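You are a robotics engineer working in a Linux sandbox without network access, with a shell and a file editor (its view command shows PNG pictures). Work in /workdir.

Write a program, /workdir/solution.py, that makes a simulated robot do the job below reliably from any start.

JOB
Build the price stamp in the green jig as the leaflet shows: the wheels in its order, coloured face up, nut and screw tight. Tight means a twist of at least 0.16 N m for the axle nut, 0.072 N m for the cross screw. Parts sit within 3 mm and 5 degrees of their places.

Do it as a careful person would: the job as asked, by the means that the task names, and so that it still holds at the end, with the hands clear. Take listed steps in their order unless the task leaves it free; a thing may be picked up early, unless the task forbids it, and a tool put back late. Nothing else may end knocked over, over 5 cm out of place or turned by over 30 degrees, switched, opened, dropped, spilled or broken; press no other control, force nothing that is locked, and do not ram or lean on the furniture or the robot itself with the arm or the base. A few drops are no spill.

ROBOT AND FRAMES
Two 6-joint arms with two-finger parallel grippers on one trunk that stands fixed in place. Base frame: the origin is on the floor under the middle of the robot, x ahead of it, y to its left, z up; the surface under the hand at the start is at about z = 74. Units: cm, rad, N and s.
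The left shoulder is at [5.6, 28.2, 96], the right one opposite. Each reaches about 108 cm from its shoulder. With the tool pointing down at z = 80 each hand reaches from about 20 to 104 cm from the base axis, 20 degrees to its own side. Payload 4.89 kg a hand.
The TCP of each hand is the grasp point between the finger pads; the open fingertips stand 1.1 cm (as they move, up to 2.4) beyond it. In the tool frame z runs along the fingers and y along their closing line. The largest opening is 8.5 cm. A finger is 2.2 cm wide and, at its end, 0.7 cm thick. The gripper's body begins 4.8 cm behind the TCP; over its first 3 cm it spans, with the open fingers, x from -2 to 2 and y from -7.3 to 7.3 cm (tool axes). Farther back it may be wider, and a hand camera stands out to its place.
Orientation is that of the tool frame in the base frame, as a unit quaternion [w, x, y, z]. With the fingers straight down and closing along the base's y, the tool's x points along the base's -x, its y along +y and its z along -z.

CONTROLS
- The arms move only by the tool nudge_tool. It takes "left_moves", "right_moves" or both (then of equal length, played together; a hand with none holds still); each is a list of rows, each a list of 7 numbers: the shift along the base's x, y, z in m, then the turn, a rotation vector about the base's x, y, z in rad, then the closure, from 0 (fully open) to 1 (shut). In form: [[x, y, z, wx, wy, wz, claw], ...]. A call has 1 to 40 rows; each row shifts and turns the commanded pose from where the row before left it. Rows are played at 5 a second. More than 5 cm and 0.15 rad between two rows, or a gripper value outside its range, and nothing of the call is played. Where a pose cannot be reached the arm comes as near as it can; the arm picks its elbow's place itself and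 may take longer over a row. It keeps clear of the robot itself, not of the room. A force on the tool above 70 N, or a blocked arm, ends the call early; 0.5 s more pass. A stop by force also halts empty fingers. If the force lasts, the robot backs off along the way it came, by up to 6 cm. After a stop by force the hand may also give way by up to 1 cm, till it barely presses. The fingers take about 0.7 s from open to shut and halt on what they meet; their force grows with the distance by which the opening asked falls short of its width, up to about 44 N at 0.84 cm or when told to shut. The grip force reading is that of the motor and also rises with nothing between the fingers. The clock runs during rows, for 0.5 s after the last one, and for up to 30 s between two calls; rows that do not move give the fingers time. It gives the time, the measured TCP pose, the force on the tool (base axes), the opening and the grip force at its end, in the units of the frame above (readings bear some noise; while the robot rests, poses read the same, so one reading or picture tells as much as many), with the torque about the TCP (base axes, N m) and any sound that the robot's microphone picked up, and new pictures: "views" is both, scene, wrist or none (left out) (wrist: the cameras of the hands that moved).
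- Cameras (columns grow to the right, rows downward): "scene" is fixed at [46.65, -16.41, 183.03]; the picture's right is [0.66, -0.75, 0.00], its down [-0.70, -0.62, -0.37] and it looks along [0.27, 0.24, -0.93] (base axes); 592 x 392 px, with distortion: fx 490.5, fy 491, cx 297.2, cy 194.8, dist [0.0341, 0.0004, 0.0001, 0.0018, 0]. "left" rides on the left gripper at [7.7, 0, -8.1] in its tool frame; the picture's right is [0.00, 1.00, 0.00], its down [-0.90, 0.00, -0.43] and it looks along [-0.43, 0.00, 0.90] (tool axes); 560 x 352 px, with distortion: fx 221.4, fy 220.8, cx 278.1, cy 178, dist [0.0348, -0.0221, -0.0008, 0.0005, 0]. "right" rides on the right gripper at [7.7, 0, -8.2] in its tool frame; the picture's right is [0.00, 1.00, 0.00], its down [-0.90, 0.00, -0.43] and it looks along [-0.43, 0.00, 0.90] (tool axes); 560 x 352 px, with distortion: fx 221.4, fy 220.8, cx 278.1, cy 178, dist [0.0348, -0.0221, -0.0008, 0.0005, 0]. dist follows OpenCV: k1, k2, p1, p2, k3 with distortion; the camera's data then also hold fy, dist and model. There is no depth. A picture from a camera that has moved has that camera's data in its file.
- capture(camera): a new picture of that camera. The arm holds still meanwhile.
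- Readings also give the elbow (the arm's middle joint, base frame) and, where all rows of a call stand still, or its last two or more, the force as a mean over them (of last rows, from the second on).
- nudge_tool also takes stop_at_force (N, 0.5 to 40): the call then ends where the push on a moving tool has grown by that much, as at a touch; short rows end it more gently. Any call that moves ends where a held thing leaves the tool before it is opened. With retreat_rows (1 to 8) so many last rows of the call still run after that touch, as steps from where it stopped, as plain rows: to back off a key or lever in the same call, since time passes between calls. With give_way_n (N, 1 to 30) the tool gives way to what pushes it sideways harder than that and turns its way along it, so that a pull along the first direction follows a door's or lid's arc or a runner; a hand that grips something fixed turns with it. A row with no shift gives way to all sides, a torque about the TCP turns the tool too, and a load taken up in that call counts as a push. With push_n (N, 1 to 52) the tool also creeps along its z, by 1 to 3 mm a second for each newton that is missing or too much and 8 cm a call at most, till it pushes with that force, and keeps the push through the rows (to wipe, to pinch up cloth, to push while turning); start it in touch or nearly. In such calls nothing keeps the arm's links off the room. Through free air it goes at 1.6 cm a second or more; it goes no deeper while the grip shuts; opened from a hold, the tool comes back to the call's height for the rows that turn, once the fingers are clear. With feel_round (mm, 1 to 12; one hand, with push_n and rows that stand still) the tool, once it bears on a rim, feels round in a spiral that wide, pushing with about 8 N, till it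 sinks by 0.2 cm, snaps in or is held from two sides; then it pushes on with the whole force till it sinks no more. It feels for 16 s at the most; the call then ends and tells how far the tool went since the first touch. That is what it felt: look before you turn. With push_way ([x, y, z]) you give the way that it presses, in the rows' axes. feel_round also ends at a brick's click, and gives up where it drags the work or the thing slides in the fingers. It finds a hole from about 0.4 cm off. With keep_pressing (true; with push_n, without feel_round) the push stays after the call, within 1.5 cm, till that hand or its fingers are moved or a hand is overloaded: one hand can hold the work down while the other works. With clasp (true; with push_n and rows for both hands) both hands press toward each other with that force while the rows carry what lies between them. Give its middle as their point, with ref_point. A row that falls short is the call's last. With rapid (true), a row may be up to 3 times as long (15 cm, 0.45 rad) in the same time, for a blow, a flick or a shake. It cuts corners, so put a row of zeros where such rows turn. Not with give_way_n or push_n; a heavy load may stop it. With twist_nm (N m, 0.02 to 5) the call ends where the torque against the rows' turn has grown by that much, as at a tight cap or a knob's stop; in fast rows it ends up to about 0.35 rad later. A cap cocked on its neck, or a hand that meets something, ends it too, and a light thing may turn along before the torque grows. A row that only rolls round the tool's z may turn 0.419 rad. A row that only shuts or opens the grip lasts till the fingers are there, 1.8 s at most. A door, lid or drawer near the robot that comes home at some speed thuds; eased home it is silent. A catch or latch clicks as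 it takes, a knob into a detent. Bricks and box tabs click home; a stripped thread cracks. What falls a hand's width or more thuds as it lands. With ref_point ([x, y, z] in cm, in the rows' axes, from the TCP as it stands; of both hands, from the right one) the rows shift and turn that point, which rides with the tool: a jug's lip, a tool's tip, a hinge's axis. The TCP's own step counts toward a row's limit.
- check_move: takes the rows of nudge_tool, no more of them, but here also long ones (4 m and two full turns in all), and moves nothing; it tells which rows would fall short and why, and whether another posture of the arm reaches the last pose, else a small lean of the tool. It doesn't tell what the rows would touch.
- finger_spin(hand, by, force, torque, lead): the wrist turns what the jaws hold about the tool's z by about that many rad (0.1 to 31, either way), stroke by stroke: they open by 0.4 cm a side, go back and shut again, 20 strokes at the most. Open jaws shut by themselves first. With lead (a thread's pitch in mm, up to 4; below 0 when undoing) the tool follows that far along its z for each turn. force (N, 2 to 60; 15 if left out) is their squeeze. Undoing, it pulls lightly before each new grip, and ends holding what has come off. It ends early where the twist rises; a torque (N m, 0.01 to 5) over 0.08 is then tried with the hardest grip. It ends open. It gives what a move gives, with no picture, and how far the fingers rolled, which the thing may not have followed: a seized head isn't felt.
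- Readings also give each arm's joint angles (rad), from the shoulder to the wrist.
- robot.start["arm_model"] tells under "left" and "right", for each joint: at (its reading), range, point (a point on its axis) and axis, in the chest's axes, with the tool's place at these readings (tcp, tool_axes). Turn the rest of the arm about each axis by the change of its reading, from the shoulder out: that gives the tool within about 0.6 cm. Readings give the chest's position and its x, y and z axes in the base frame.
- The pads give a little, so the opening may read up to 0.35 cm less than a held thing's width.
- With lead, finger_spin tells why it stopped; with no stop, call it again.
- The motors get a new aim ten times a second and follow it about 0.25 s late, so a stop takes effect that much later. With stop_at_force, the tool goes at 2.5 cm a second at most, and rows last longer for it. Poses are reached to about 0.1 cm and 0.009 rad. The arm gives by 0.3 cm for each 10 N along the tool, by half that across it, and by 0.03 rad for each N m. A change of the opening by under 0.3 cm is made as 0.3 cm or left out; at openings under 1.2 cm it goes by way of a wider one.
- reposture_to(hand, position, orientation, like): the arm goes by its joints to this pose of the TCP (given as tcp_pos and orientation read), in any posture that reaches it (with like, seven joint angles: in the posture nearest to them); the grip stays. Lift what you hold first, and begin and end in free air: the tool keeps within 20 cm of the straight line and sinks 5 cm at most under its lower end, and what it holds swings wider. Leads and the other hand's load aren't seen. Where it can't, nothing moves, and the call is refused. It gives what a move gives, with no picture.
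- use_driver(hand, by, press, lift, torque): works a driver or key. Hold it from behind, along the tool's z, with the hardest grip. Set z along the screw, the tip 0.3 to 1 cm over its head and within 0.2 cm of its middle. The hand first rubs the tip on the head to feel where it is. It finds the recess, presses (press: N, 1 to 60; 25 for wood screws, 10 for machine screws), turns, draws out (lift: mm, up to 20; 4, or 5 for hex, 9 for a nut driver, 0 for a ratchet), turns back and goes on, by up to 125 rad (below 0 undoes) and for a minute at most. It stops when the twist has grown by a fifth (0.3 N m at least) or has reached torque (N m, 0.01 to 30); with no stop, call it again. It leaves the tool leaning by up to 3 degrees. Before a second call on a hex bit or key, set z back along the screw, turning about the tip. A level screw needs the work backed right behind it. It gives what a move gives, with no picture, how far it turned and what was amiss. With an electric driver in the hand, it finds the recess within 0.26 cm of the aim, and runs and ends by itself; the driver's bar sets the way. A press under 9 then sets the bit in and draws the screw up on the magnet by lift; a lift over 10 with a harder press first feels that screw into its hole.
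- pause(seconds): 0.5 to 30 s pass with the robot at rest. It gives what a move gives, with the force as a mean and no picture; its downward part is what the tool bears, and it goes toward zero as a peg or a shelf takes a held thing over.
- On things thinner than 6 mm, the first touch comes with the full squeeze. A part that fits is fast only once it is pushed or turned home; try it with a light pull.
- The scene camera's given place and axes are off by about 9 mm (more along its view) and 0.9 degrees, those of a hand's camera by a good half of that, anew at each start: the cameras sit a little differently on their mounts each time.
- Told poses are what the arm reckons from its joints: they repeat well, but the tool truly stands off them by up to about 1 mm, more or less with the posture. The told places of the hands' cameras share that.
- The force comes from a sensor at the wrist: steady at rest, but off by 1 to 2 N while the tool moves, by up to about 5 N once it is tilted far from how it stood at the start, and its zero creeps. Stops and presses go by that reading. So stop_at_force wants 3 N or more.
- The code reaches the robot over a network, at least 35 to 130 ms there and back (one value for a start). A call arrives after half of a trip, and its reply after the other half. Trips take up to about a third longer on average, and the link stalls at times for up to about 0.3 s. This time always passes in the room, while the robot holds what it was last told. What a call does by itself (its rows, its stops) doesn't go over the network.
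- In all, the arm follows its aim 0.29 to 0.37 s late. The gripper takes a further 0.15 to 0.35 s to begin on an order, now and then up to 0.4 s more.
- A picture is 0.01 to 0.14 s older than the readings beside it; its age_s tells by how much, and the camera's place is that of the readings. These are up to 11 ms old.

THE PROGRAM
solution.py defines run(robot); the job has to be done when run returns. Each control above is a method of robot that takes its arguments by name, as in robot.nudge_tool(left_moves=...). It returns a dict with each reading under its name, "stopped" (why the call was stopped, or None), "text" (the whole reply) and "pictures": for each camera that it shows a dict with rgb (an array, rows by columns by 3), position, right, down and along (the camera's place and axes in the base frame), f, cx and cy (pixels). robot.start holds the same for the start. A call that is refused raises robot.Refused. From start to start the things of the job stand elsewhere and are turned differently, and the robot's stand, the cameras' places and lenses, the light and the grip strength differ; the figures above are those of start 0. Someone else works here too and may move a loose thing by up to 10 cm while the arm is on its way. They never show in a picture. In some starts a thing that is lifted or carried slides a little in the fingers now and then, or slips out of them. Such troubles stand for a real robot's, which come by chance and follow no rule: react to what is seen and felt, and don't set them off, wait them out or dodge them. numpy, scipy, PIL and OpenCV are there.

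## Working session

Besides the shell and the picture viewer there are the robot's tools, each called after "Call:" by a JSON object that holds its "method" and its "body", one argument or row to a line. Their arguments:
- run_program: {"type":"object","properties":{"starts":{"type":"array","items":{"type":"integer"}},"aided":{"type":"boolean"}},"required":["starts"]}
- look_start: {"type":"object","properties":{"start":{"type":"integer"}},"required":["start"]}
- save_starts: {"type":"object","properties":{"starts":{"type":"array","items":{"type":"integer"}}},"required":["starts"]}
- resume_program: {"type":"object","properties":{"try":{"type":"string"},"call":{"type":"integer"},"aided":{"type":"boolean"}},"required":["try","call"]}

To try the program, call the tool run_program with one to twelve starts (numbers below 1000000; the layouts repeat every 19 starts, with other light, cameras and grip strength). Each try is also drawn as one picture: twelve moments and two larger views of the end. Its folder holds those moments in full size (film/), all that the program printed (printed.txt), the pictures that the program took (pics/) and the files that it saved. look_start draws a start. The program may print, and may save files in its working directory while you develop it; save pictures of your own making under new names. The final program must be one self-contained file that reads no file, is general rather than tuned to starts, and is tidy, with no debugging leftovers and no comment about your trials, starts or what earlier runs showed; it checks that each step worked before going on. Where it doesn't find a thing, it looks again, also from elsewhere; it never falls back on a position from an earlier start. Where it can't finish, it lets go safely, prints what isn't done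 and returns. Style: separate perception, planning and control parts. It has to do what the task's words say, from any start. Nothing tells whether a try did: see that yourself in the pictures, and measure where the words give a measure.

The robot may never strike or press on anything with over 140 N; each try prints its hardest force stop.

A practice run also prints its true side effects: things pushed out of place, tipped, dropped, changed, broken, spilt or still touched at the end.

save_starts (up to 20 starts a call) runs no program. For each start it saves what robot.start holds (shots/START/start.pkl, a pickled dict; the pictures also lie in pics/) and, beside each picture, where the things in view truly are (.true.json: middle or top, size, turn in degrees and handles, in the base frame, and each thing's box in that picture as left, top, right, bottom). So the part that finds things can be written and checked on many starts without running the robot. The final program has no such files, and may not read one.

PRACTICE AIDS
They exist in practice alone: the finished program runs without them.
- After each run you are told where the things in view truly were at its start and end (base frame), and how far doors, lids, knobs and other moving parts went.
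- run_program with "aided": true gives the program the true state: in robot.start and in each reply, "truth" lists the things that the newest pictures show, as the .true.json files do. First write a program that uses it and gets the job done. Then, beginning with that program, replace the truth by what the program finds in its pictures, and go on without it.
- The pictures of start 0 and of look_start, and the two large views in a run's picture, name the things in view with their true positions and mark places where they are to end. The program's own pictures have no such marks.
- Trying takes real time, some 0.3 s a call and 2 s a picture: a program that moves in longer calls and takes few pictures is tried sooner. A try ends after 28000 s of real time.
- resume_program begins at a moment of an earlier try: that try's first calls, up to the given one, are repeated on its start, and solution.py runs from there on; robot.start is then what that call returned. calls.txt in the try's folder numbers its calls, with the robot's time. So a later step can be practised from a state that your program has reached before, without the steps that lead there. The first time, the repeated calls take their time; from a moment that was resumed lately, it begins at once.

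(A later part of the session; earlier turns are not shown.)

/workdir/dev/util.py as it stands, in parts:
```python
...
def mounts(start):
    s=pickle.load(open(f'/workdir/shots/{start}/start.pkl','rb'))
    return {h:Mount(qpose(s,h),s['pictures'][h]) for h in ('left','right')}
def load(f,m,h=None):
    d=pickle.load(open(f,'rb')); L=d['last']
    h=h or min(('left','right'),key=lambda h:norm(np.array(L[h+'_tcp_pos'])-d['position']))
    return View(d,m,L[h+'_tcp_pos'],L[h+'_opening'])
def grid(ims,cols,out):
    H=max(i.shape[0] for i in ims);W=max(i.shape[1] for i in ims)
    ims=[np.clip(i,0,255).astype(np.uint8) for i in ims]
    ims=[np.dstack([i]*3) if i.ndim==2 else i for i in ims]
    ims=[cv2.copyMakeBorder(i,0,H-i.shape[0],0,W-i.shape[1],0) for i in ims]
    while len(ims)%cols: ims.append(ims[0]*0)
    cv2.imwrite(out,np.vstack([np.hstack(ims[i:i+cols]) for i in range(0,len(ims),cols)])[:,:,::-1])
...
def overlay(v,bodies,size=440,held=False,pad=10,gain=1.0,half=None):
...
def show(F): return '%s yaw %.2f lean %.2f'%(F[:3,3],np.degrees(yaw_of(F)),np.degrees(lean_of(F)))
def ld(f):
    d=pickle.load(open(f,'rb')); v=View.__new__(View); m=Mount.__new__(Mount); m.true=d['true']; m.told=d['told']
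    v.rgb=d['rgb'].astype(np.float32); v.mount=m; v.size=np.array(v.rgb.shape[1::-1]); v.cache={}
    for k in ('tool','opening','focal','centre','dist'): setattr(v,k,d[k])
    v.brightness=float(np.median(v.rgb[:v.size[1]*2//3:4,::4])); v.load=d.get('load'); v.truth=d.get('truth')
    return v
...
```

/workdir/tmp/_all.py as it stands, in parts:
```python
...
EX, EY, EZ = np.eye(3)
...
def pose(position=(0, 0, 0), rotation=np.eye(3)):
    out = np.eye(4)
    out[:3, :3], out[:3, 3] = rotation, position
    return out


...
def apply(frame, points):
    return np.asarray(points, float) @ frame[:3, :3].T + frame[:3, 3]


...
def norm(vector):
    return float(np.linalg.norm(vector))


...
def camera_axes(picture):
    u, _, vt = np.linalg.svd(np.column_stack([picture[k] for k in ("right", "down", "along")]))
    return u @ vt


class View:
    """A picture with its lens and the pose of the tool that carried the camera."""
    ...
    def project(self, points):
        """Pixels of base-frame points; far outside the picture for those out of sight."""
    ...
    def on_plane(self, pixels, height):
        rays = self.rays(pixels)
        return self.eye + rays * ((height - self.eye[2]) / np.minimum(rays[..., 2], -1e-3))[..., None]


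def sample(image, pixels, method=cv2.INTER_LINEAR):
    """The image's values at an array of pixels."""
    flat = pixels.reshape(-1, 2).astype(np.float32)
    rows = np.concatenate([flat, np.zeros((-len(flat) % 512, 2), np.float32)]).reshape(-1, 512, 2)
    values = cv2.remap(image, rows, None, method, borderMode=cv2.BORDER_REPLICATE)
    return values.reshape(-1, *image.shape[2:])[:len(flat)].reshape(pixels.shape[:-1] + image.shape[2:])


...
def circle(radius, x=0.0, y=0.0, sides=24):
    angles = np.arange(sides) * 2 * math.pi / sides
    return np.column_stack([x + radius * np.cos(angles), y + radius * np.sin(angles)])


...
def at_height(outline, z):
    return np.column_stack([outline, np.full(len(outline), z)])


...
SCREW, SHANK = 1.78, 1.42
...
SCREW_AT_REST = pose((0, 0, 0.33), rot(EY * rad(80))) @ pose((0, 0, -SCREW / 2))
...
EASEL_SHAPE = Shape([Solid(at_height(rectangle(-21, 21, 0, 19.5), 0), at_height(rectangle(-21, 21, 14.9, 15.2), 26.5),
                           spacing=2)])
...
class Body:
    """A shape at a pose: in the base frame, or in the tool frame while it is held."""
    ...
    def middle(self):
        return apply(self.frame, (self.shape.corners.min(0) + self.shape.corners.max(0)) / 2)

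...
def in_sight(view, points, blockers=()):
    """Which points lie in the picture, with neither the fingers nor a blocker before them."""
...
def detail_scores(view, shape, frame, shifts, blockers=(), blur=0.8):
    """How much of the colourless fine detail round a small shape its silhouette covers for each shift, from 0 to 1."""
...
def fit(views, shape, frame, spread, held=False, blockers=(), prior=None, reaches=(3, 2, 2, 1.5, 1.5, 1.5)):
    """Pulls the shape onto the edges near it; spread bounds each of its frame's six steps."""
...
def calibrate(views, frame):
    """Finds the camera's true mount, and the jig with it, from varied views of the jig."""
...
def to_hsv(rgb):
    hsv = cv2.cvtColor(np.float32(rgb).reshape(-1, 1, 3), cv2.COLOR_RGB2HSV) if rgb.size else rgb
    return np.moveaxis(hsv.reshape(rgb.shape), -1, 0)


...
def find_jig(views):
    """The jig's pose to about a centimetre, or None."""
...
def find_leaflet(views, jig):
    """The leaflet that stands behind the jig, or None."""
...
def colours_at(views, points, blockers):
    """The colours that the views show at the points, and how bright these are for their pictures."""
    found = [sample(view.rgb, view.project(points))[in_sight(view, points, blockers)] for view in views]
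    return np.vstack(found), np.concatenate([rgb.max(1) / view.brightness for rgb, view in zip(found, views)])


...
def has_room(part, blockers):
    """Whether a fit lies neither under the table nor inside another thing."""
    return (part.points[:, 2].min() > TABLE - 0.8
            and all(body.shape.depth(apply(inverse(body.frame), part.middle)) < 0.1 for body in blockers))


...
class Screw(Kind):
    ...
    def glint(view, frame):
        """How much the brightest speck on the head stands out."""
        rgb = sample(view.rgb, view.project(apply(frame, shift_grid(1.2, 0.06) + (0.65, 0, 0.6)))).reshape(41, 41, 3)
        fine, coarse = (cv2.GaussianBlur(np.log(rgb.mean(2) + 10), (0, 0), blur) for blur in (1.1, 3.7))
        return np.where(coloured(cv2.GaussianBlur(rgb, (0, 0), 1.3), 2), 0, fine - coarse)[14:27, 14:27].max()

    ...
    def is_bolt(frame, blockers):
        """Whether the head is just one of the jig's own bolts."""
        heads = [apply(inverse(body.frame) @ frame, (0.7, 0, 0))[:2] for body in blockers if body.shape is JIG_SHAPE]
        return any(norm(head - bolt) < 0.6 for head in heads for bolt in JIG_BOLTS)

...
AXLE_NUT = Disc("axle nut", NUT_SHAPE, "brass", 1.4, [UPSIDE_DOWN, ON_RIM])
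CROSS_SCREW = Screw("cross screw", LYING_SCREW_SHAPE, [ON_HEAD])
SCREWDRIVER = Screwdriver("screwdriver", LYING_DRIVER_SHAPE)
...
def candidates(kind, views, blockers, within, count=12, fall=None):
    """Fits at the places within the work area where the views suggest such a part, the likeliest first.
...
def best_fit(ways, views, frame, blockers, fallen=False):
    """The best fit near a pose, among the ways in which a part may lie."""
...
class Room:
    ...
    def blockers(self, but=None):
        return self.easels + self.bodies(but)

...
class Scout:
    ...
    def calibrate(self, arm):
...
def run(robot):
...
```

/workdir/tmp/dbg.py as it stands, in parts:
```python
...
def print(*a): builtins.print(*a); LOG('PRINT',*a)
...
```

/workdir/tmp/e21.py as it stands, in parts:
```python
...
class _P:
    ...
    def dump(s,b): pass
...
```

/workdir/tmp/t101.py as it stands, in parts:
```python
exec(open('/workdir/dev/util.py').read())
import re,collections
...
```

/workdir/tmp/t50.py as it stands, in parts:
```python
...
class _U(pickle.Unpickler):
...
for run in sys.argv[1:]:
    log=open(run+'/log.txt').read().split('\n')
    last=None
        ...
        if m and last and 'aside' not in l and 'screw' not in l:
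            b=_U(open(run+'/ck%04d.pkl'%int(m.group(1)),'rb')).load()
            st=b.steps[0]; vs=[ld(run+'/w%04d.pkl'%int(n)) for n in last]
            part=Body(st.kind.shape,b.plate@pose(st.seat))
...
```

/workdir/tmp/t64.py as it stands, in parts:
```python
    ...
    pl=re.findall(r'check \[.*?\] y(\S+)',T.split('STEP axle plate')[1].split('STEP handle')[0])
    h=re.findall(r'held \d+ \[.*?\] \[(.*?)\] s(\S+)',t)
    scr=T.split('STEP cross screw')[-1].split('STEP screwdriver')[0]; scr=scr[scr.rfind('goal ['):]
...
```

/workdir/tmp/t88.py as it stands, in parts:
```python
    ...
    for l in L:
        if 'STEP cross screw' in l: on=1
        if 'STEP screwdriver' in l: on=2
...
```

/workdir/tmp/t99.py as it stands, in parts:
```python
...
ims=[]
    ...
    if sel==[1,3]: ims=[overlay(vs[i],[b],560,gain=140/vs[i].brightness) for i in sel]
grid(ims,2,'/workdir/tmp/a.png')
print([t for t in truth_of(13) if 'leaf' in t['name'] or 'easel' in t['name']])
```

View /workdir/runs/051_start131/film.png

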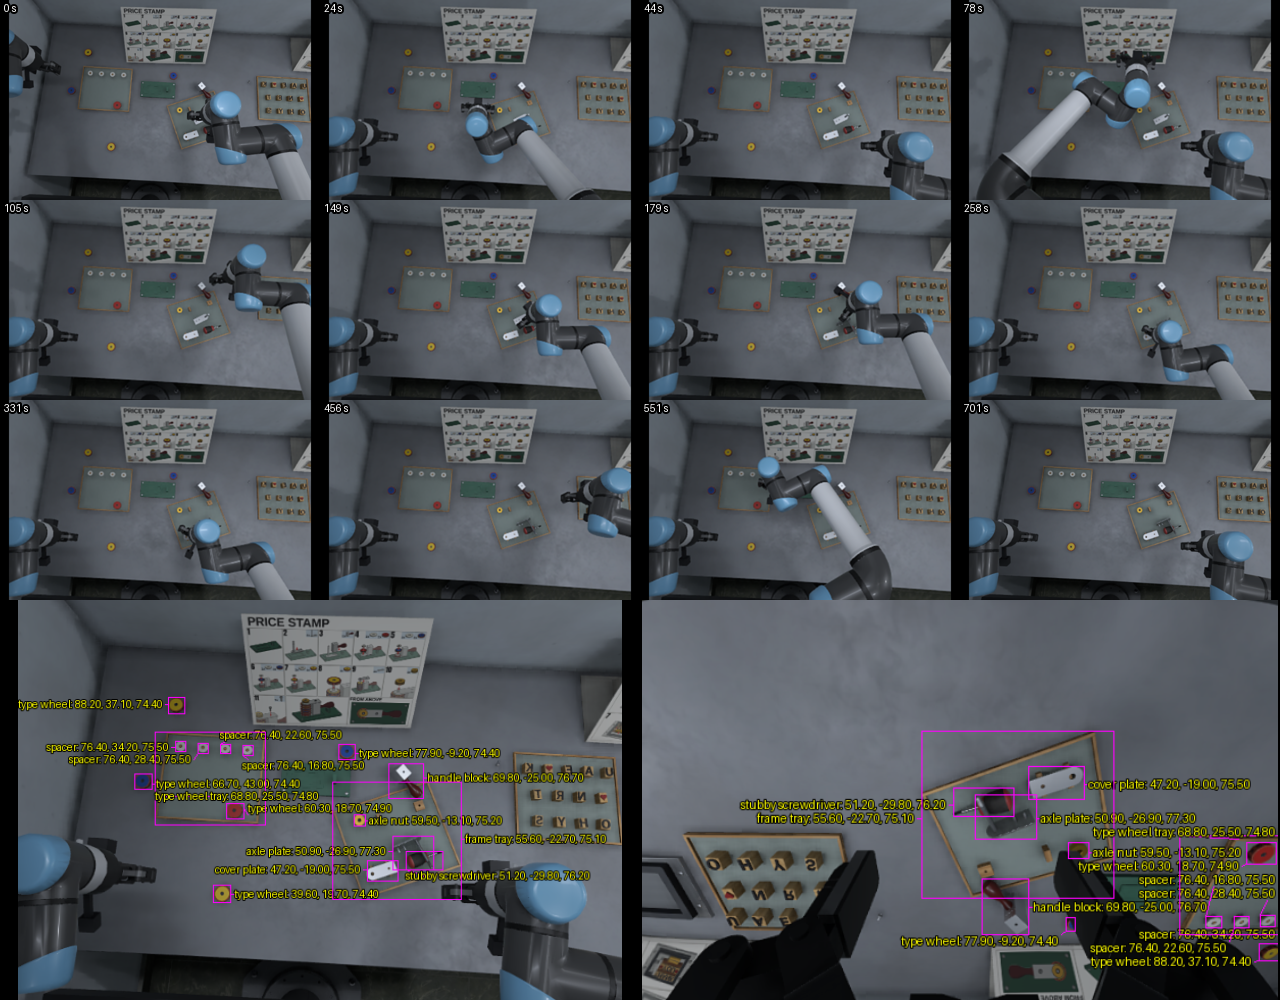

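View /workdir/runs/051_start133/film.png

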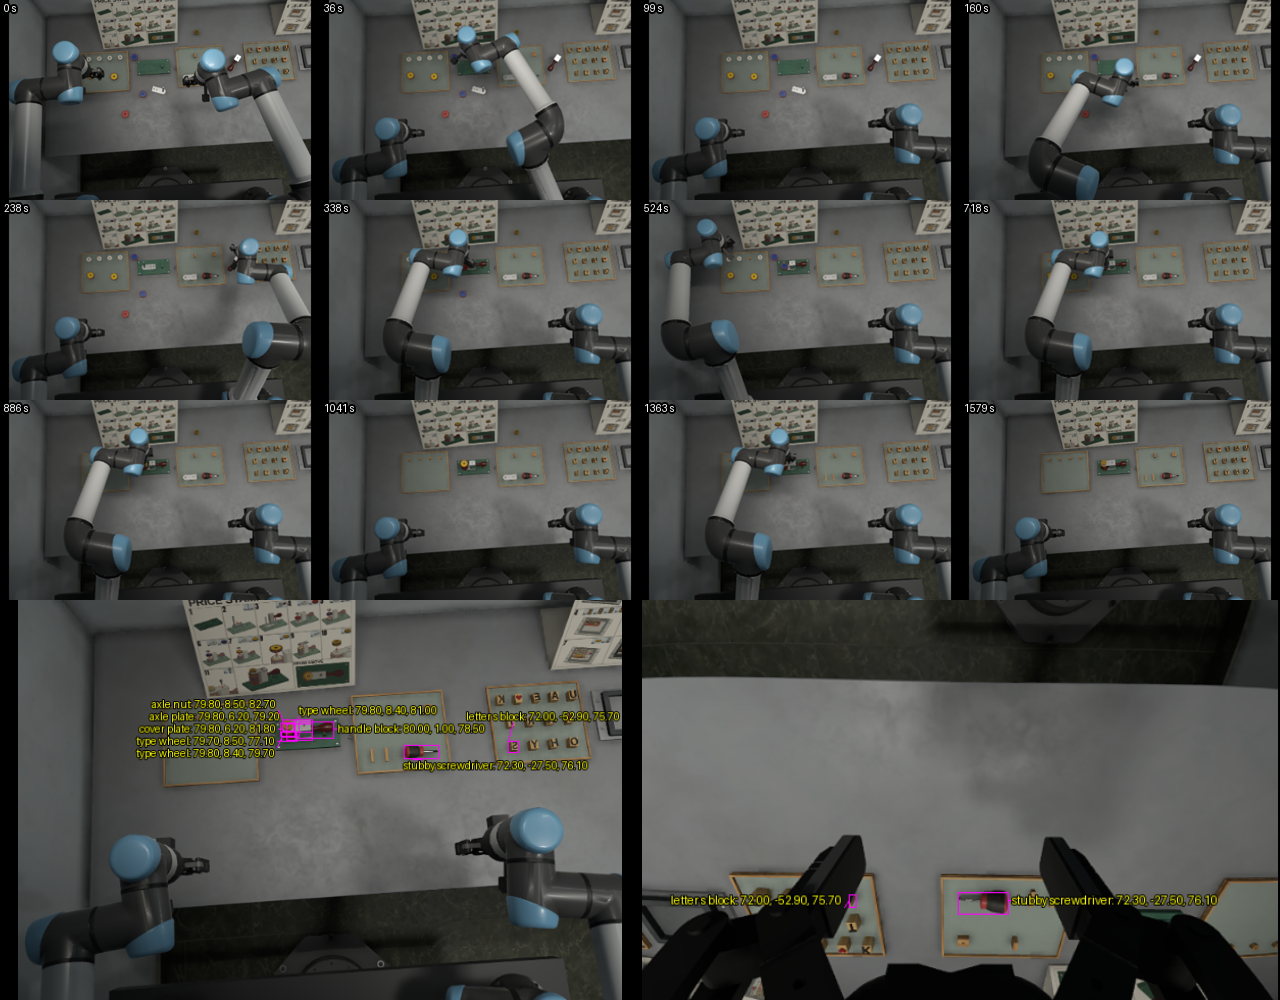

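```bash
cd /workdir; cat dev/p1_camera.py; cat runs/051_start133/pics/003_left.json; echo; ls runs/051_start133/pics/*.png | xargs -n1 basename | tr '\n' ' ' | sed 's/.png//g;s/_left/L/g;s/_right/R/g'; cat dev/p8_arm.py
```

```text
# ======================================================================================
# Perception: cameras
# ======================================================================================

class Mount:
    """Where a hand's camera sits on its tool, as told and as calibrated, and its white balance."""

    def __init__(self, tool, picture):
        axes = tool[:3, :3].T @ camera_axes(picture)
        self.told = pose(tool[:3, :3].T @ (picture["position"] - tool[:3, 3]), axes)
        self.true = self.told.copy()
        self.balance = white_balance(np.asarray(picture["rgb"], np.float32))


def white_balance(rgb):
    """The gains that make the table grey. Of the pale things in a picture it is the least green."""
    pixels = cv2.blur(rgb, (5, 5))[:len(rgb) * 2 // 3:3, ::3].reshape(-1, 3) + 1
    pixels = pixels[pixels.mean(1) > 0.6 * np.median(pixels)]
    shares = pixels / pixels.mean(1, keepdims=True)
    tinge = abs(shares - np.median(shares, 0)).max(1)
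    pale = shares[tinge <= max(0.07, np.percentile(tinge, 20))]
    return 1 / np.median(pale[pale[:, 1] < np.percentile(pale[:, 1], 10) + 0.018], 0)


def camera_axes(picture):
    u, _, vt = np.linalg.svd(np.column_stack([picture[k] for k in ("right", "down", "along")]))
    return u @ vt


class View:
    """A picture with its lens and the pose of the tool that carried the camera."""

    def __init__(self, picture, mount, tcp, opening):
        self.rgb = np.asarray(picture["rgb"], np.float32) * mount.balance
        self.mount, self.opening = mount, opening
        self.tool = pose(tcp, camera_axes(picture) @ mount.told[:3, :3].T)
        self.focal = np.array([picture["f"], picture.get("fy", picture["f"])], float)
        self.centre = np.array([picture["cx"], picture["cy"]], float)
        self.dist = np.array(picture.get("dist", np.zeros(5)), float)
        self.size = np.array(self.rgb.shape[1::-1])
        self.brightness = float(np.median(self.rgb[:self.size[1] * 2 // 3:4, ::4]))
        self.cache = {}

    @property
    def camera(self):
        return self.tool @ self.mount.true

    @property
    def eye(self):
        return self.camera[:3, 3]

    def project(self, points):
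        """Pixels of base-frame points; far outside the picture for those out of sight."""
        local = apply(inverse(self.camera), points)
        depth = np.maximum(local[..., 2], 1e-3)
        x, y = local[..., 0] / depth, local[..., 1] / depth
        r2 = x * x + y * y
        k1, k2, p1, p2, k3 = self.dist
        gain = 1 + r2 * (k1 + r2 * (k2 + r2 * k3))
        bent = np.stack([x * gain + 2 * p1 * x * y + p2 * (r2 + 2 * x * x),
                         y * gain + p1 * (r2 + 2 * y * y) + 2 * p2 * x * y], -1)
        limit = 1.3 * np.sum((self.size / 2 / self.focal) ** 2)
        return np.where((r2 < limit)[..., None], bent * self.focal + self.centre, -1000.0)

    def rays(self, pixels):
        pixels = np.asarray(pixels, float)
        lens = np.array([[self.focal[0], 0, self.centre[0]], [0, self.focal[1], self.centre[1]], [0, 0, 1]])
        flat = cv2.undistortPointsIter(pixels.reshape(-1, 1, 2), lens, self.dist, None, None,
                                       (cv2.TERM_CRITERIA_COUNT, 20, 0)).reshape(pixels.shape)
        return unit(np.concatenate([flat, np.ones_like(flat[..., :1])], -1) @ self.camera[:3, :3].T)

    def on_plane(self, pixels, height):
        rays = self.rays(pixels)
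        return self.eye + rays * ((height - self.eye[2]) / np.minimum(rays[..., 2], -1e-3))[..., None]


def sample(image, pixels, method=cv2.INTER_LINEAR):
    """The image's values at an array of pixels."""
    flat = pixels.reshape(-1, 2).astype(np.float32)
    rows = np.concatenate([flat, np.zeros((-len(flat) % 512, 2), np.float32)]).reshape(-1, 512, 2)
    values = cv2.remap(image, rows, None, method, borderMode=cv2.BORDER_REPLICATE)
    return values.reshape(-1, *image.shape[2:])[:len(flat)].reshape(pixels.shape[:-1] + image.shape[2:])


{"position": [40.15, 24.02, 112.02], "right": [-0.0014, 1.0, -0.0003], "down": [0.9024, 0.0014, 0.4309], "along": [0.4309, 0.0004, -0.9024], "f": 221.4, "cx": 278.1, "cy": 178.0, "fy": 220.8, "dist": [0.0348, -0.0221, -0.0008, 0.0005, 0], "model": "radial", "age_s": 0.041}
000L 000R 000_scene 003L 006L 009R 012R 015R 017R 019R 022R 024R 027R 030R 032R 036L 039L 041L 043L 046L 048L 051L 053L 056L 058L 061L 063L 065L 068L 070L 074R 076R 079R 081R 083R 086R 089R 091R 094R 096R 099R 101R 111L 119L 131L 133L 136R 139R 148R 155R 167R 169R 173L 175L 181L 186L 199L 201L 203L 205L 214L 220L 230L 232L 234L 236L 245L 250L 306L 308L 310L 313L 321L 326L 338L 340L 343L 345L 353L 359L 398L 400L 402L 405L 410L 415L 463L 465L 467L 469L 477L 483L 507L 509L 511L 513L 521L 526L 550L 552L 554L 556L 565L 570L 619L 621L 625R 627R 635R 640R 651R 653R 657R 660R 668R 680R 682R 692L 697L 716L 718L 720L 722L 724L 726L 728L 730L 733R 735R 737R 739R 741R 743R 746R 749R 751R 753R 755R 757R 759R 761R 764L 766L 768L 770L 772L 774L 777L 779L 782L 784L 787L 789L 791L 793L 795L 797L 800R 802R 804R 806R 808R 810R 812R 815R 817R 820R # ======================================================================================
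# Control: one arm
# ======================================================================================

class Arm:
    def __init__(self, robot, hand):
        self.robot, self.hand, self.reply = robot, hand, robot.start
        chest = pose(robot.start["chest position"], np.transpose(robot.start["chest axes"]))
        self.linkage = Linkage(robot.start["arm_model"][hand], chest)
        self.mount = Mount(self.tool, robot.start["pictures"][hand])
        self.side = 1 if hand == "left" else -1
        self.closure = 0.0
        self.load, self.pinch, self.load_width, self.lost_at = None, None, 0.0, None

    def reading(self, name):
        return np.array(self.reply[f"{self.hand}_{name}"], float)

    @property
    def tool(self):
        w, x, y, z = self.reading("orientation")
        return pose(self.reading("tcp_pos"), Rotation.from_quat([x, y, z, w]).as_matrix())

    @property
    def opening(self):
        return float(self.reading("opening"))

    @property
    def rig(self):
        return Rig(self, self.opening, self.load)

    def play(self, steps, **options):
        """Plays steps of [shift in cm, turn]; tells whether they were stopped."""
        rows = [[*(float(v) / 100 for v in step[:3]), *map(float, step[3:]), self.closure] for step in steps]
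        for first in range(0, len(rows), 40):
            self.reply = self.robot.nudge_tool(**{f"{self.hand}_moves": rows[first:first + 40]}, **options)
            if self.load and self.opening < 0.8 * self.load_width - 0.1:
                self.load, self.lost_at = None, self.tool @ self.load.frame
                raise Slip("it slipped out of the fingers")
            if self.reply["stopped"]:
                return True
        return False

    def feel(self, *goals, stride=0.4, turn=0.12, **options):
        """Goes straight from goal to goal; tells whether it was stopped."""
        way = [self.tool]
        for goal in goals:
            if norm(offset_between(way[-1], goal)) > 1e-4:
                way += self.linkage.between(way[-1], goal, stride, turn)
        steps = [[*(b[:3, 3] - a[:3, 3]), *rotvec(b[:3, :3] @ a[:3, :3].T)] for a, b in itertools.pairwise(way)]
        return self.play(steps + [np.zeros(6)], **options)

    def move(self, *goals, stride=4.0, **options):
        """Goes through free air."""
        if self.feel(*goals, stride=stride, **options) or norm((self.tool - goals[-1])[:3, 3]) > 1.0:
            raise Setback(f"the {self.hand} arm was held up on its way")

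    def settle(self, goal, tolerance=0.025):
        """Goes to a goal close by and works off the error that the joints' friction leaves."""
        for _ in range(4):
            self.feel(goal, stride=1.0)
            if norm((self.tool - goal)[:2, 3]) < tolerance:
                break

    def lower(self, bottom, wary):
        """Goes straight down till it touches, slowly round the wary heights; tells whether it touched."""
        height, steps = self.tool[2, 3], []
        while height > bottom + 0.01:
            slow = any(-0.25 < height - level < 0.7 for level in wary)
            steps.append(min(0.1 if slow else 0.35, height - bottom))
            height -= steps[-1]
        return self.play([[0, 0, -step, 0, 0, 0] for step in [*steps, 0]], stop_at_force=4)

    def lift(self, height, stride=1.0):
        self.feel(shifted(self.tool, EZ * height), stride=stride)

    def grip(self, opening):
        self.load = None
        closure = float(np.clip(1 - opening / FULL_OPENING, 0, 1))
        if closure != self.closure:
            self.closure = closure
            self.play(np.zeros((3, 6)))

    def take(self, pinch, shape, frame):
        """Shuts the fingers on a part at that pose and checks its width."""
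        self.grip(0)
        if not pinch.holds_at(self.opening):
            self.grip(max(pinch.opening, self.opening + 0.8))
            raise Setback("the fingers did not shut on the part as planned")
        held = inverse(self.tool) @ frame
        self.load = Body(shape, shifted(held, -EY * apply(held, pinch.point)[1]))
        self.pinch, self.load_width = pinch, self.opening

    def release(self):
        self.grip(self.opening + 0.9)

    def spin(self, angle, lead, twist):
        """Turns what lies between the fingers; tells whether it withstood the twist and stayed put."""
        self.load = None
        self.reply = self.robot.finger_spin(hand=self.hand, by=angle, force=20, torque=twist, lead=lead)
        self.closure = 1 - self.opening / FULL_OPENING
        return "rose to the torque" in (self.reply["stopped"] or "") and self.reply["fingers rolled"] < 1.0

    def drive(self, twist):
        """Works the screwdriver that it holds over a screw. Gives the turn after which the twist was reached."""
        self.reply = self.robot.use_driver(hand=self.hand, by=40.0, press=10, lift=4, torque=twist)
        return self.reply["turned"] if "twist" in (self.reply["stopped"] or "") else math.inf

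    def look(self):
        picture = self.robot.capture(camera=self.hand)["pictures"][self.hand]
        return View(picture, self.mount, self.reading("tcp_pos"), self.opening)


class Pilot:
    """Moves one arm at a time through the room, with the other one parked."""

    def __init__(self, arms, room):
        self.arms, self.room, self.busy = arms, room, set(arms)
        self.rests = {arm: pose((42, 33 * arm.side, 102), DOWN) for arm in arms}
        room.parked = {arm: Rig(arm, FULL_OPENING).spheres(self.rests[arm]) for arm in arms}

    def nearest_first(self, point):
        return sorted(self.arms, key=lambda arm: norm(arm.linkage.base - point) - 10 * (arm in self.busy))

    def park(self, arm):
        if arm in self.busy:
            arm.move(*self.room.route(arm.rig, arm.tool, self.rests[arm]))
            self.busy.remove(arm)

    def travel(self, arm, goal):
        for other in self.arms:
            if other is not arm:
                self.park(other)
        self.busy.add(arm)
        *across, last = self.room.route(arm.rig, arm.tool, goal)
        if across[-1][2, 3] < last[2, 3] + 1.5:
            arm.move(*across, last)
        else:
            arm.move(*across)
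            arm.move(last, stride=0.5, stop_at_force=8)

    def view_from(self, arm, tool):
        if arm.opening < FULL_OPENING - 0.5:
            arm.move(arm.rig.raised(arm.tool), stride=2.0)
            arm.grip(FULL_OPENING)
        self.travel(arm, tool)
        return arm.look()
```

Call:
{"method": "save_starts", "body": {
  "starts": [131,133]
}}

```text
shots/131: start.pkl, pics/000_scene.true.json, pics/000_right.true.json, pics/000_left.true.json
shots/133: start.pkl, pics/000_scene.true.json, pics/000_right.true.json, pics/000_left.true.json
```

```bash
cd /workdir; export OMP_NUM_THREADS=1 OPENBLAS_NUM_THREADS=1; cat >> dev/util.py <<'E'
def unaided(run):
    "views of an unaided run by call number, with calibrated mounts; and the jig"
    S=int(run.split('start')[-1]); ms=mounts(S); out={}
    for f in sorted(glob.glob(f'/workdir/runs/{run}/pics/*_[lr]*.json')):
        if f.endswith('true.json'): continue
        n,h=os.path.basename(f)[:-5].split('_')[:2]
        if int(n)==0: continue
        d=json.load(open(f)); d['rgb']=cv2.imread(f[:-5]+'.png')[:,:,::-1]
        R=camera_axes(d)@ms[h].told[:3,:3].T
        v=View(d,ms[h],np.array(d['position'])-R@ms[h].told[:3,3],8.51); v.hand=h; v.n=int(n); out[int(n)]=v
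    vs=[out[k] for k in sorted(out)]
    jig=find_jig(vs[:4]); leaflet=find_leaflet(vs[1:4:2],jig); k=4
    for h in ('right','left'):
        group=list(itertools.takewhile(lambda v:v.hand==h,vs[k:k+8])); k+=len(group)
        body=calibrate(group,jig); jig=body.frame
    return out,body,Body(EASEL_SHAPE,leaflet)
E
cat > tmp/t102.py <<'E'
exec(open('/workdir/dev/util.py').read())
V,jig,easel=unaided('051_start133'); print(show(jig.frame),jig.support)
p=np.array([78.6,-8.4,74.3]); ims=[]
for n,v in V.items():
    if n>700 and in_sight(v,p[None])[0]:
        c=v.project(p); k=5; size=300
        im=cv2.warpAffine(v.rgb*140/v.brightness,np.array([[k,0,size/2-k*c[0]],[0,k,size/2-k*c[1]]]),(size,size),flags=cv2.INTER_CUBIC)
        im=np.ascontiguousarray(np.clip(im,0,255).astype(np.uint8)[::-1,::-1]); cv2.putText(im,'%d%s d%.0f b%.0f'%(n,v.hand[0],norm(v.eye-p),v.brightness),(3,14),0,.5,(255,255,0)); ims.append(im)
grid(ims[:24],6,'/workdir/tmp/a.png'); print(len(ims))
E
python3 tmp/t102.py
```

```text
[79.72   8.518 73.999] yaw -89.98 lean 0.00 0.816649317741394
34
```

View /workdir/tmp/a.png

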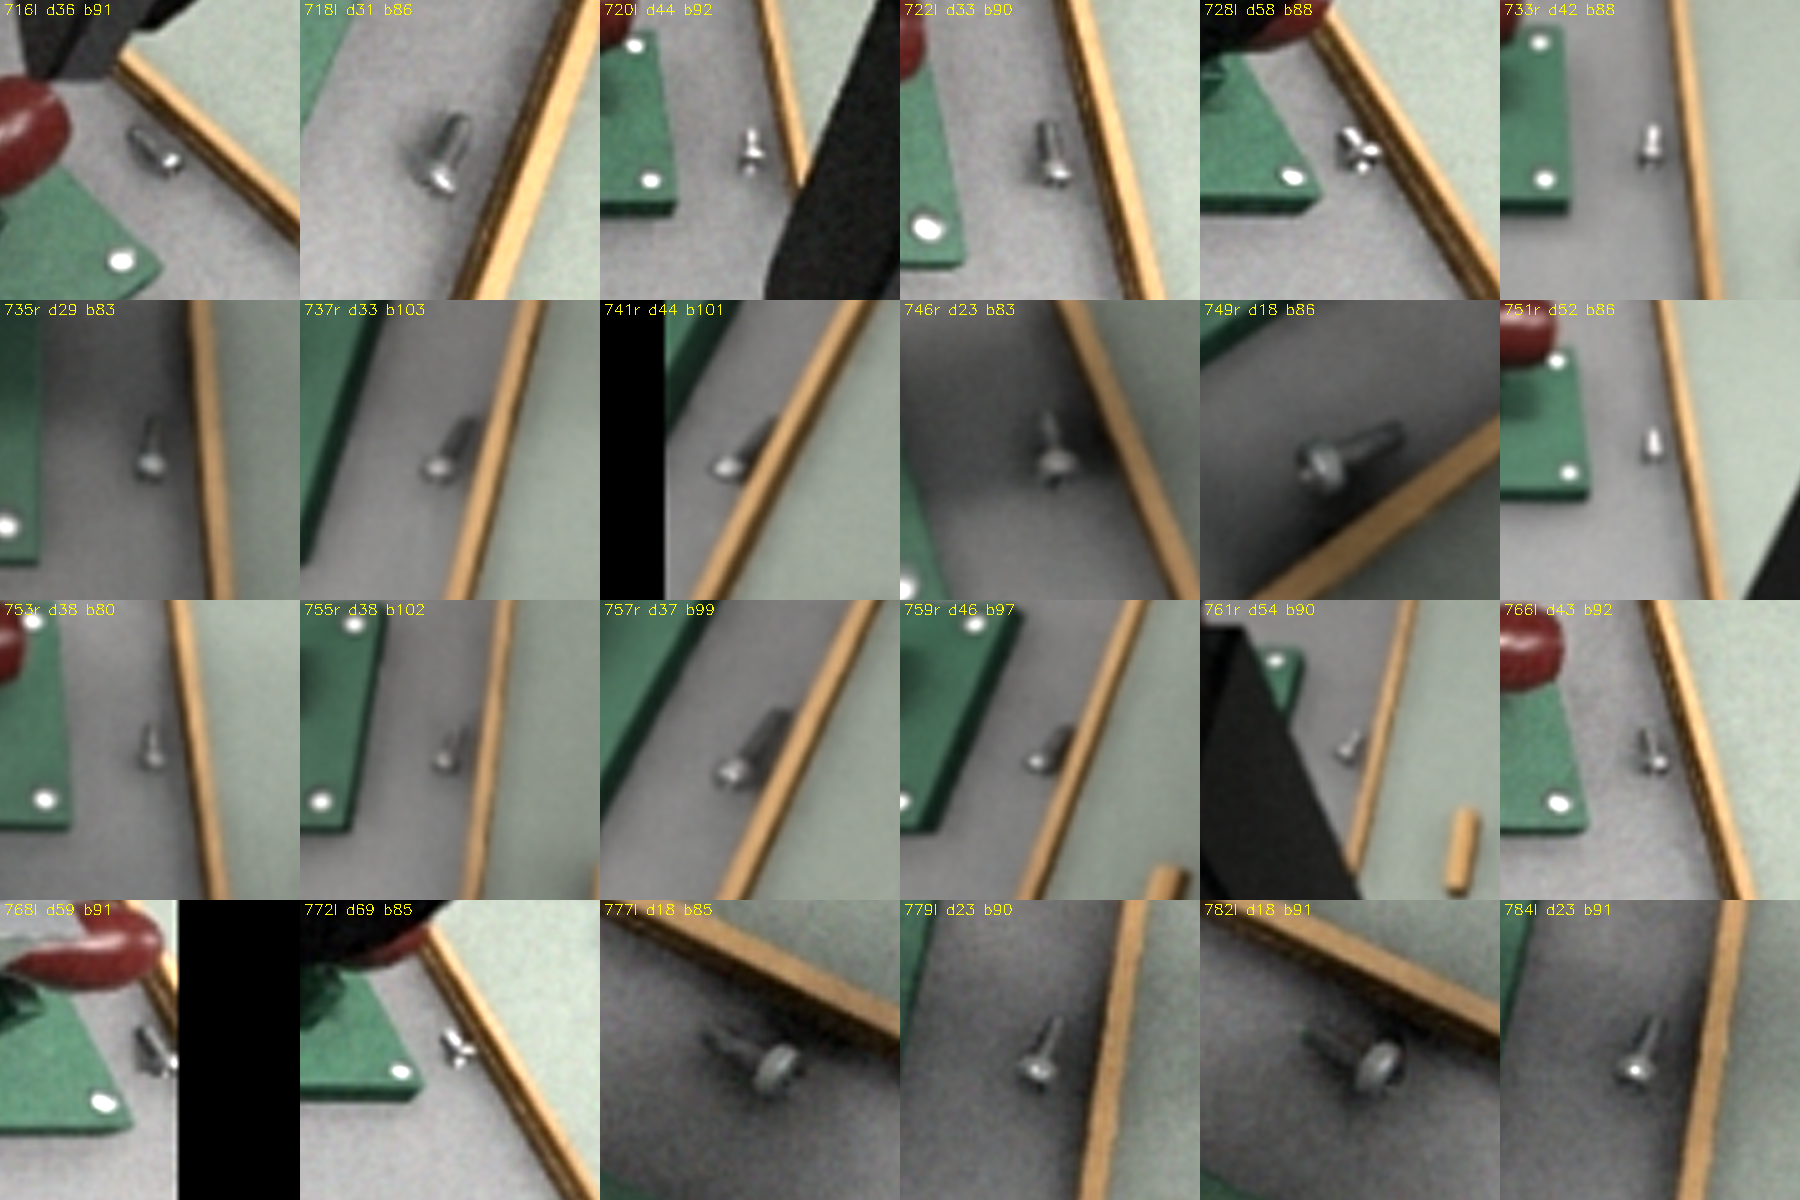

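```bash
cd /workdir; export OMP_NUM_THREADS=1 OPENBLAS_NUM_THREADS=1; cat > tmp/t103.py <<'E'
exec(open('/workdir/dev/util.py').read())
V,jig,easel=unaided('051_start133'); bl=[jig,easel]
K=CROSS_SCREW
def parts(views,frame,blockers):
    views=list(map(bleached,views))
    oval = circle(1.0) * (1.45, 1.0)
    around = apply(frame, at_height(oval, 0.33))
    along = apply(frame @ SCREW_AT_REST, np.outer(np.linspace(0.2, SCREW - 0.1, 9), EZ))
    for view in views:
        rgb, (steel, body) = sample(view.rgb, view.project(around)), colours_at([view], along, blockers)
        ground = in_sight(view, around, blockers) & (to_hsv(rgb)[1] < 0.22)
        shade, slope = np.log(rgb[ground].max(1) + 10), at_height(oval[ground], 1)
        res=slope @ np.linalg.lstsq(slope, shade, rcond=None)[0] - shade
        plain = np.mean(abs(res) < 0.18)
        bare = np.mean((to_hsv(steel)[1] < 0.2) & (steel.max(1) > 0.3 * np.exp(np.median(shade))))
        print('   ',view.n,'ground',ground.sum(),'plain %.2f bare %.2f glint %.2f'%(plain,bare,K.glint(view,frame)),'edge %.2f'%fit([view],K.shape,frame,(0,)*6,blockers=blockers,reaches=(1.5,)).support,'cov %.2f'%detail_scores(view,K.shape,frame,np.zeros((1,3)),blockers)[0],np.round(res,2))
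ims=[]
for ns in ((746,749),(777,779),(782,784),(718,722,735),(815,817),(820,)):
    vs=[V[n] for n in ns]
    b=best_fit([K],vs,pose((78.6,-8.4,74)),bl); print(ns,show(b.frame),'%.2f'%b.support); parts(vs,b.frame,bl)
    ims+=[overlay(v,[b],300,gain=170/v.brightness,half=25) for v in vs]
grid(ims,6,'/workdir/tmp/a.png')
for ns in (range(718,744),range(751,775),range(787,813)):
    vs=[V[n] for n in ns if n in V]
    print([(np.round(b.middle[:2]).tolist(),round(float(b.support),2)) for b in candidates(K,vs,bl,lambda p:True)[:4]])
E
python3 tmp/t103.py
```

```text
(746, 749) [78.67 -8.47 74.  ] yaw 171.98 lean 0.00 0.47
    746 ground 22 plain 0.73 bare 1.00 glint 0.35 edge 0.63 cov 0.86 [-0.21 -0.23 -0.21 -0.08  0.24  0.48  0.13  0.04 -0.07 -0.16 -0.18 -0.15 -0.11 -0.02  0.06  0.14  0.17  0.2   0.17  0.01 -0.09 -0.14]
    749 ground 20 plain 0.90 bare 1.00 glint 0.40 edge 0.64 cov 0.81 [-0.17 -0.11  0.04  0.22  0.38 -0.17 -0.1  -0.12 -0.07 -0.02  0.04  0.11  0.12  0.1   0.08  0.07 -0.   -0.08 -0.13 -0.18]
(777, 779) [78.64 -8.29 74.  ] yaw 175.99 lean 0.00 0.39
    777 ground 22 plain 0.45 bare 1.00 glint 0.52 edge 0.62 cov 0.84 [-0.32 -0.34 -0.28  0.13  0.58  0.27  0.19  0.1  -0.15 -0.27 -0.3  -0.19 -0.12  0.04  0.12  0.17  0.19  0.26  0.15  0.11 -0.11 -0.23]
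    779 ground 22 plain 0.95 bare 1.00 glint 0.45 edge 0.47 cov 0.90 [-0.15 -0.13 -0.13  0.01  0.12  0.3   0.15  0.07 -0.1  -0.13 -0.17 -0.14 -0.06  0.03  0.09  0.09  0.12  0.15  0.09 -0.   -0.09 -0.11]
(782, 784) [78.6  -8.25 74.  ] yaw 175.99 lean 0.00 0.27
    782 ground 22 plain 0.45 bare 1.00 glint 0.50 edge 0.58 cov 0.77 [-0.27 -0.35 -0.28  0.09  0.52  0.4   0.17  0.07 -0.16 -0.27 -0.29 -0.22 -0.07 -0.    0.14  0.18  0.15  0.21  0.21  0.07 -0.08 -0.22]
    784 ground 22 plain 0.82 bare 1.00 glint 0.60 edge 0.69 cov 0.90 [-0.11 -0.14 -0.07 -0.06  0.05  0.19  0.26  0.15 -0.07 -0.2  -0.16 -0.14 -0.07 -0.01  0.03  0.11  0.11  0.18  0.08  0.   -0.04 -0.11]
(718, 722, 735) [78.56 -8.32 74.  ] yaw 177.03 lean 0.00 0.71
    718 ground 24 plain 1.00 bare 1.00 glint 0.41 edge 0.65 cov 0.90 [-0.13 -0.13 -0.1  -0.03  0.08  0.09  0.09  0.15  0.09  0.02 -0.1  -0.11 -0.11 -0.07 -0.04 -0.01  0.01  0.04  0.1   0.11  0.11  0.04 -0.03 -0.08]
    722 ground 24 plain 1.00 bare 1.00 glint 0.38 edge 0.58 cov 0.88 [-0.12 -0.12 -0.08  0.01  0.05  0.08  0.1   0.15  0.01 -0.02  0.01 -0.07 -0.11 -0.1  -0.06 -0.01  0.03  0.06  0.07  0.09  0.12  0.06 -0.04 -0.1 ]
    735 ground 24 plain 1.00 bare 1.00 glint 0.33 edge 0.34 cov 0.91 [-0.06 -0.06 -0.03 -0.01  0.02  0.02  0.    0.03  0.09  0.07 -0.02 -0.06 -0.09 -0.06 -0.02  0.03  0.04  0.02  0.03  0.01  0.02  0.03  0.02 -0.02]
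(815, 817) [78.71 -8.47 74.  ] yaw 173.02 lean 0.00 0.46
    815 ground 19 plain 0.95 bare 1.00 glint 0.39 edge 0.58 cov 0.84 [-0.1  -0.07  0.08  0.33 -0.09 -0.04 -0.08 -0.05 -0.01  0.03  0.07  0.08  0.06  0.03  0.04 -0.01 -0.04 -0.09 -0.13]
    817 ground 22 plain 0.64 bare 1.00 glint 0.34 edge 0.62 cov 0.87 [-0.2  -0.19 -0.17 -0.07  0.18  0.41  0.17  0.1  -0.03 -0.2  -0.2  -0.19 -0.12 -0.01  0.05  0.14  0.22  0.24  0.14 -0.02 -0.11 -0.13]
(820,) [78.64 -8.44 74.  ] yaw 167.97 lean 0.00 0.69
    820 ground 19 plain 0.95 bare 1.00 glint 0.42 edge 0.60 cov 0.82 [-0.16 -0.15 -0.06  0.18  0.37 -0.1  -0.12 -0.1  -0.07  0.    0.07  0.09  0.1   0.09  0.08  0.02 -0.01 -0.07 -0.15]
[([79.0, -8.0], 0.74), ([85.0, -79.0], 0.51), ([72.0, -31.0], 0.23), ([72.0, -28.0], 0.18)]
[([79.0, -9.0], 0.73), ([72.0, -31.0], 0.15), ([33.0, 7.0], 0.11), ([86.0, 5.0], 0.08)]
[([79.0, -8.0], 0.55), ([98.0, -87.0], 0.27), ([95.0, -68.0], 0.17), ([85.0, -19.0], 0.13)]
```

View /workdir/tmp/a.png

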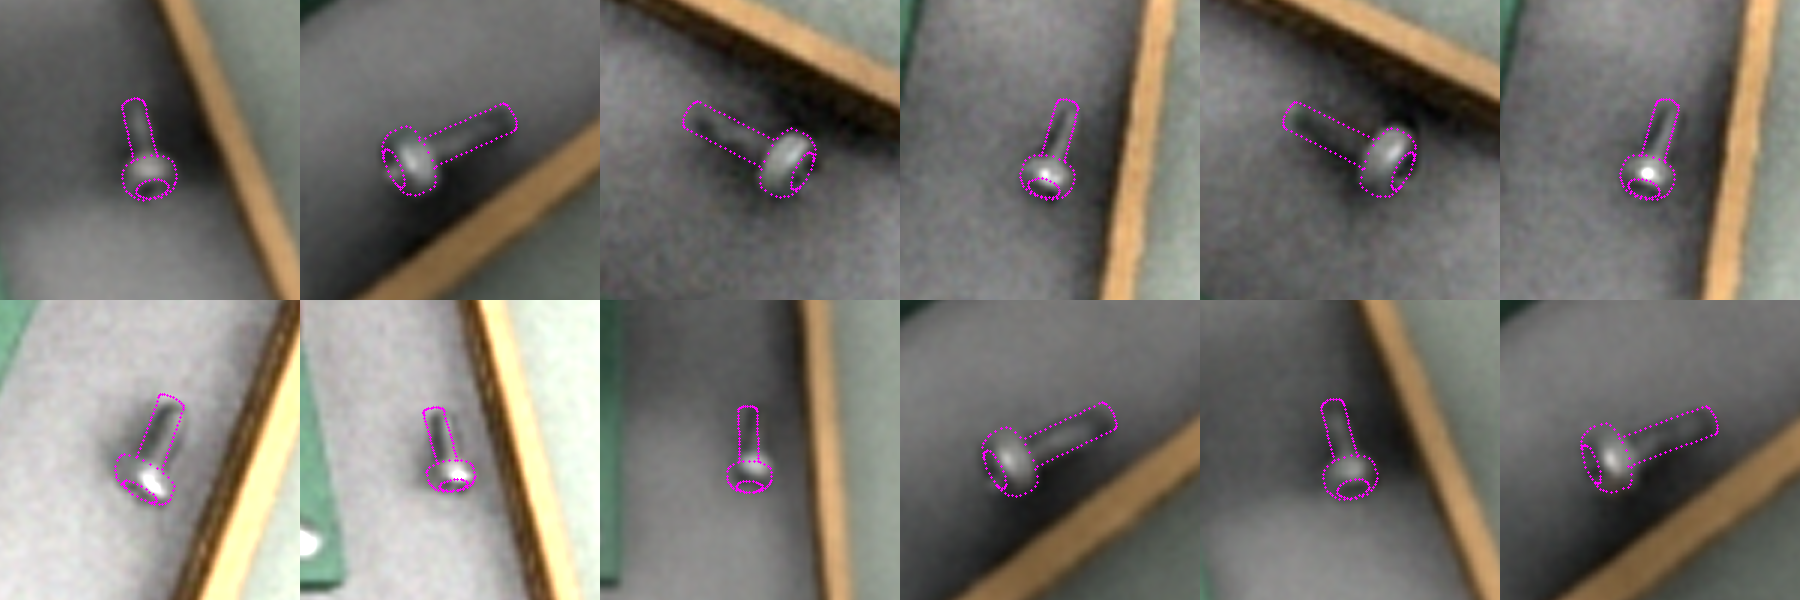

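```bash
cd /workdir; export OMP_NUM_THREADS=1 OPENBLAS_NUM_THREADS=1; (sed -n 1,9p tmp/t50.py; cat <<'E'
import ast
K=CROSS_SCREW
def feats(views,frame,blockers):
    views=list(map(bleached,views)); rows=[]
    oval = circle(1.0) * (1.45, 1.0)
    around = apply(frame, at_height(oval, 0.33))
    along = apply(frame @ SCREW_AT_REST, np.outer(np.linspace(0.2, SCREW - 0.1, 9), EZ))
    for view in views:
        rgb, (steel, body) = sample(view.rgb, view.project(around)), colours_at([view], along, blockers)
        ground = in_sight(view, around, blockers) & (to_hsv(rgb)[1] < 0.22)
        if ground.sum()>8 and len(body):
            shade=np.log(rgb[ground].max(1) + 10)
            bare = np.mean((to_hsv(steel)[1] < 0.2) & (steel.max(1) > 0.3 * np.exp(np.median(shade))))
            rows.append((shade,oval[ground],bare*min(1,K.glint(view,frame)/0.25)))
    base=(fit(views,K.shape,frame,(0,)*6,blockers=blockers,reaches=(1.5,)).support+np.mean([detail_scores(v,K.shape,frame,np.zeros((1,3)),blockers) for v in views]))/2
    return base*(not K.is_bolt(frame,blockers))*has_room(Body(K.shape,frame),blockers),rows
data=[]
part=int(sys.argv[1])
for run in sorted(glob.glob('/workdir/runs/04[358]_start*'))[part::2]:
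    try: L=open(run+'/log.txt').read().split('\n')
    except: continue
    idx=[i for i,l in enumerate(L) if 'STEP cross screw' in l]
    if not idx: continue
    n0=int(re.search(r'#(\d+)',L[idx[0]]).group(1))
    try: b=_U(open(run+'/ck%04d.pkl'%n0,'rb')).load()
    except Exception as e: print(run,e); continue
    bl=b.room.blockers()
    sv=next((l for l in L[idx[0]:] if ' survey ' in l),None)
    if not sv: continue
    vs=[ld(run+'/w%04d.pkl'%n) for n in ast.literal_eval(sv[sv.rindex('['):])]
    true=[np.array(t['centre']) for v in vs for t in v.truth or [] if t['name']=='cross screw']
    if not true: continue
    for c in candidates(K,vs,bl,b.room.holds):
        near=sorted([v for v in vs if in_sight(v,c.middle[None],bl)[0]],key=lambda v:norm(v.eye-c.middle))[:3]
        if near: data.append((run[-12:],'far',norm(c.middle-true[0])<1.0,c.middle,*feats(near,c.frame,bl)))
    for l in L[idx[0]:]:
        if 'seen cross screw 1' in l:
            ns=ast.literal_eval(re.search(r's[\d.]+ (\[[\d, ]+\])',l).group(1)); p=np.array(re.search(r'\[(.*?)\]',l).group(1).split(),float)
            cv=[ld(run+'/w%04d.pkl'%n) for n in ns]; c=best_fit([K],cv,pose(p),bl)
            tr=[np.array(t['centre']) for v in cv for t in v.truth or [] if t['name']=='cross screw']
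            data.append((run[-12:],'near',bool(tr) and norm(c.middle-tr[0])<1.0,c.middle,*feats(cv,c.frame,bl)))
if part==0:
    V,jig,easel=unaided('051_start133'); bl=[jig,easel]
    for ns in ((746,749),(777,779),(782,784),(815,817)):
        vs=[V[n] for n in ns]; c=best_fit([K],vs,pose((78.6,-8.4,74)),bl); data.append(('133','near',True,c.middle,*feats(vs,c.frame,bl)))
pickle.dump(data,open('/workdir/tmp/scr%d.pkl'%part,'wb')); print(len(data))
E
) > tmp/t104.py; time (python3 tmp/t104.py 0 & python3 tmp/t104.py 1; wait)
```

```text
168
175
real	3m54.530s
user	7m9.988s
sys	0m5.238s
```

```bash
cd /workdir; export OMP_NUM_THREADS=1 OPENBLAS_NUM_THREADS=1; cat > tmp/t105.py <<'E'
exec(open('/workdir/dev/util.py').read())
V,jig,easel=unaided('051_start131'); print(show(jig.frame),jig.support)
p=np.array([52.5,-26,76.5]); ims=[]
for n,v in V.items():
    if 85<n and in_sight(v,p[None])[0] and norm(v.eye-p)<34:
        c=v.project(p); k=2.2*norm(v.eye-p)/25; size=300
        im=cv2.warpAffine(v.rgb*140/v.brightness,np.array([[k,0,size/2-k*c[0]],[0,k,size/2-k*c[1]]]),(size,size),flags=cv2.INTER_CUBIC)
        im=np.ascontiguousarray(np.clip(im,0,255).astype(np.uint8)[::-1,::-1]); cv2.putText(im,'%d%s d%.0f'%(n,v.hand[0],norm(v.eye-p)),(3,14),0,.5,(255,255,0)); ims.append(im)
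grid(ims[:15],5,'/workdir/tmp/a.png'); print(len(ims))
print([(n,np.round(v.on_plane(v.centre,75)[:2]).tolist()) for n,v in V.items() if 85<n<150])
E
python3 tmp/t105.py
```

```text
[69.745  3.333 73.999] yaw -90.07 lean 0.00 0.7787818312644958
48
[(86, [52.0, -37.0]), (89, [57.0, -25.0]), (91, [57.0, -23.0]), (94, [70.0, -25.0]), (96, [71.0, -24.0]), (98, [58.0, -25.0]), (101, [57.0, -23.0]), (110, [55.0, -27.0]), (121, [58.0, -24.0]), (123, [58.0, -24.0]), (126, [49.0, -20.0]), (128, [49.0, -18.0]), (130, [73.0, 1.0]), (133, [72.0, 2.0]), (135, [49.0, -20.0]), (137, [49.0, -17.0]), (140, [49.0, -30.0]), (142, [49.0, -28.0]), (145, [48.0, -21.0]), (147, [48.0, -21.0]), (149, [49.0, -25.0])]
```

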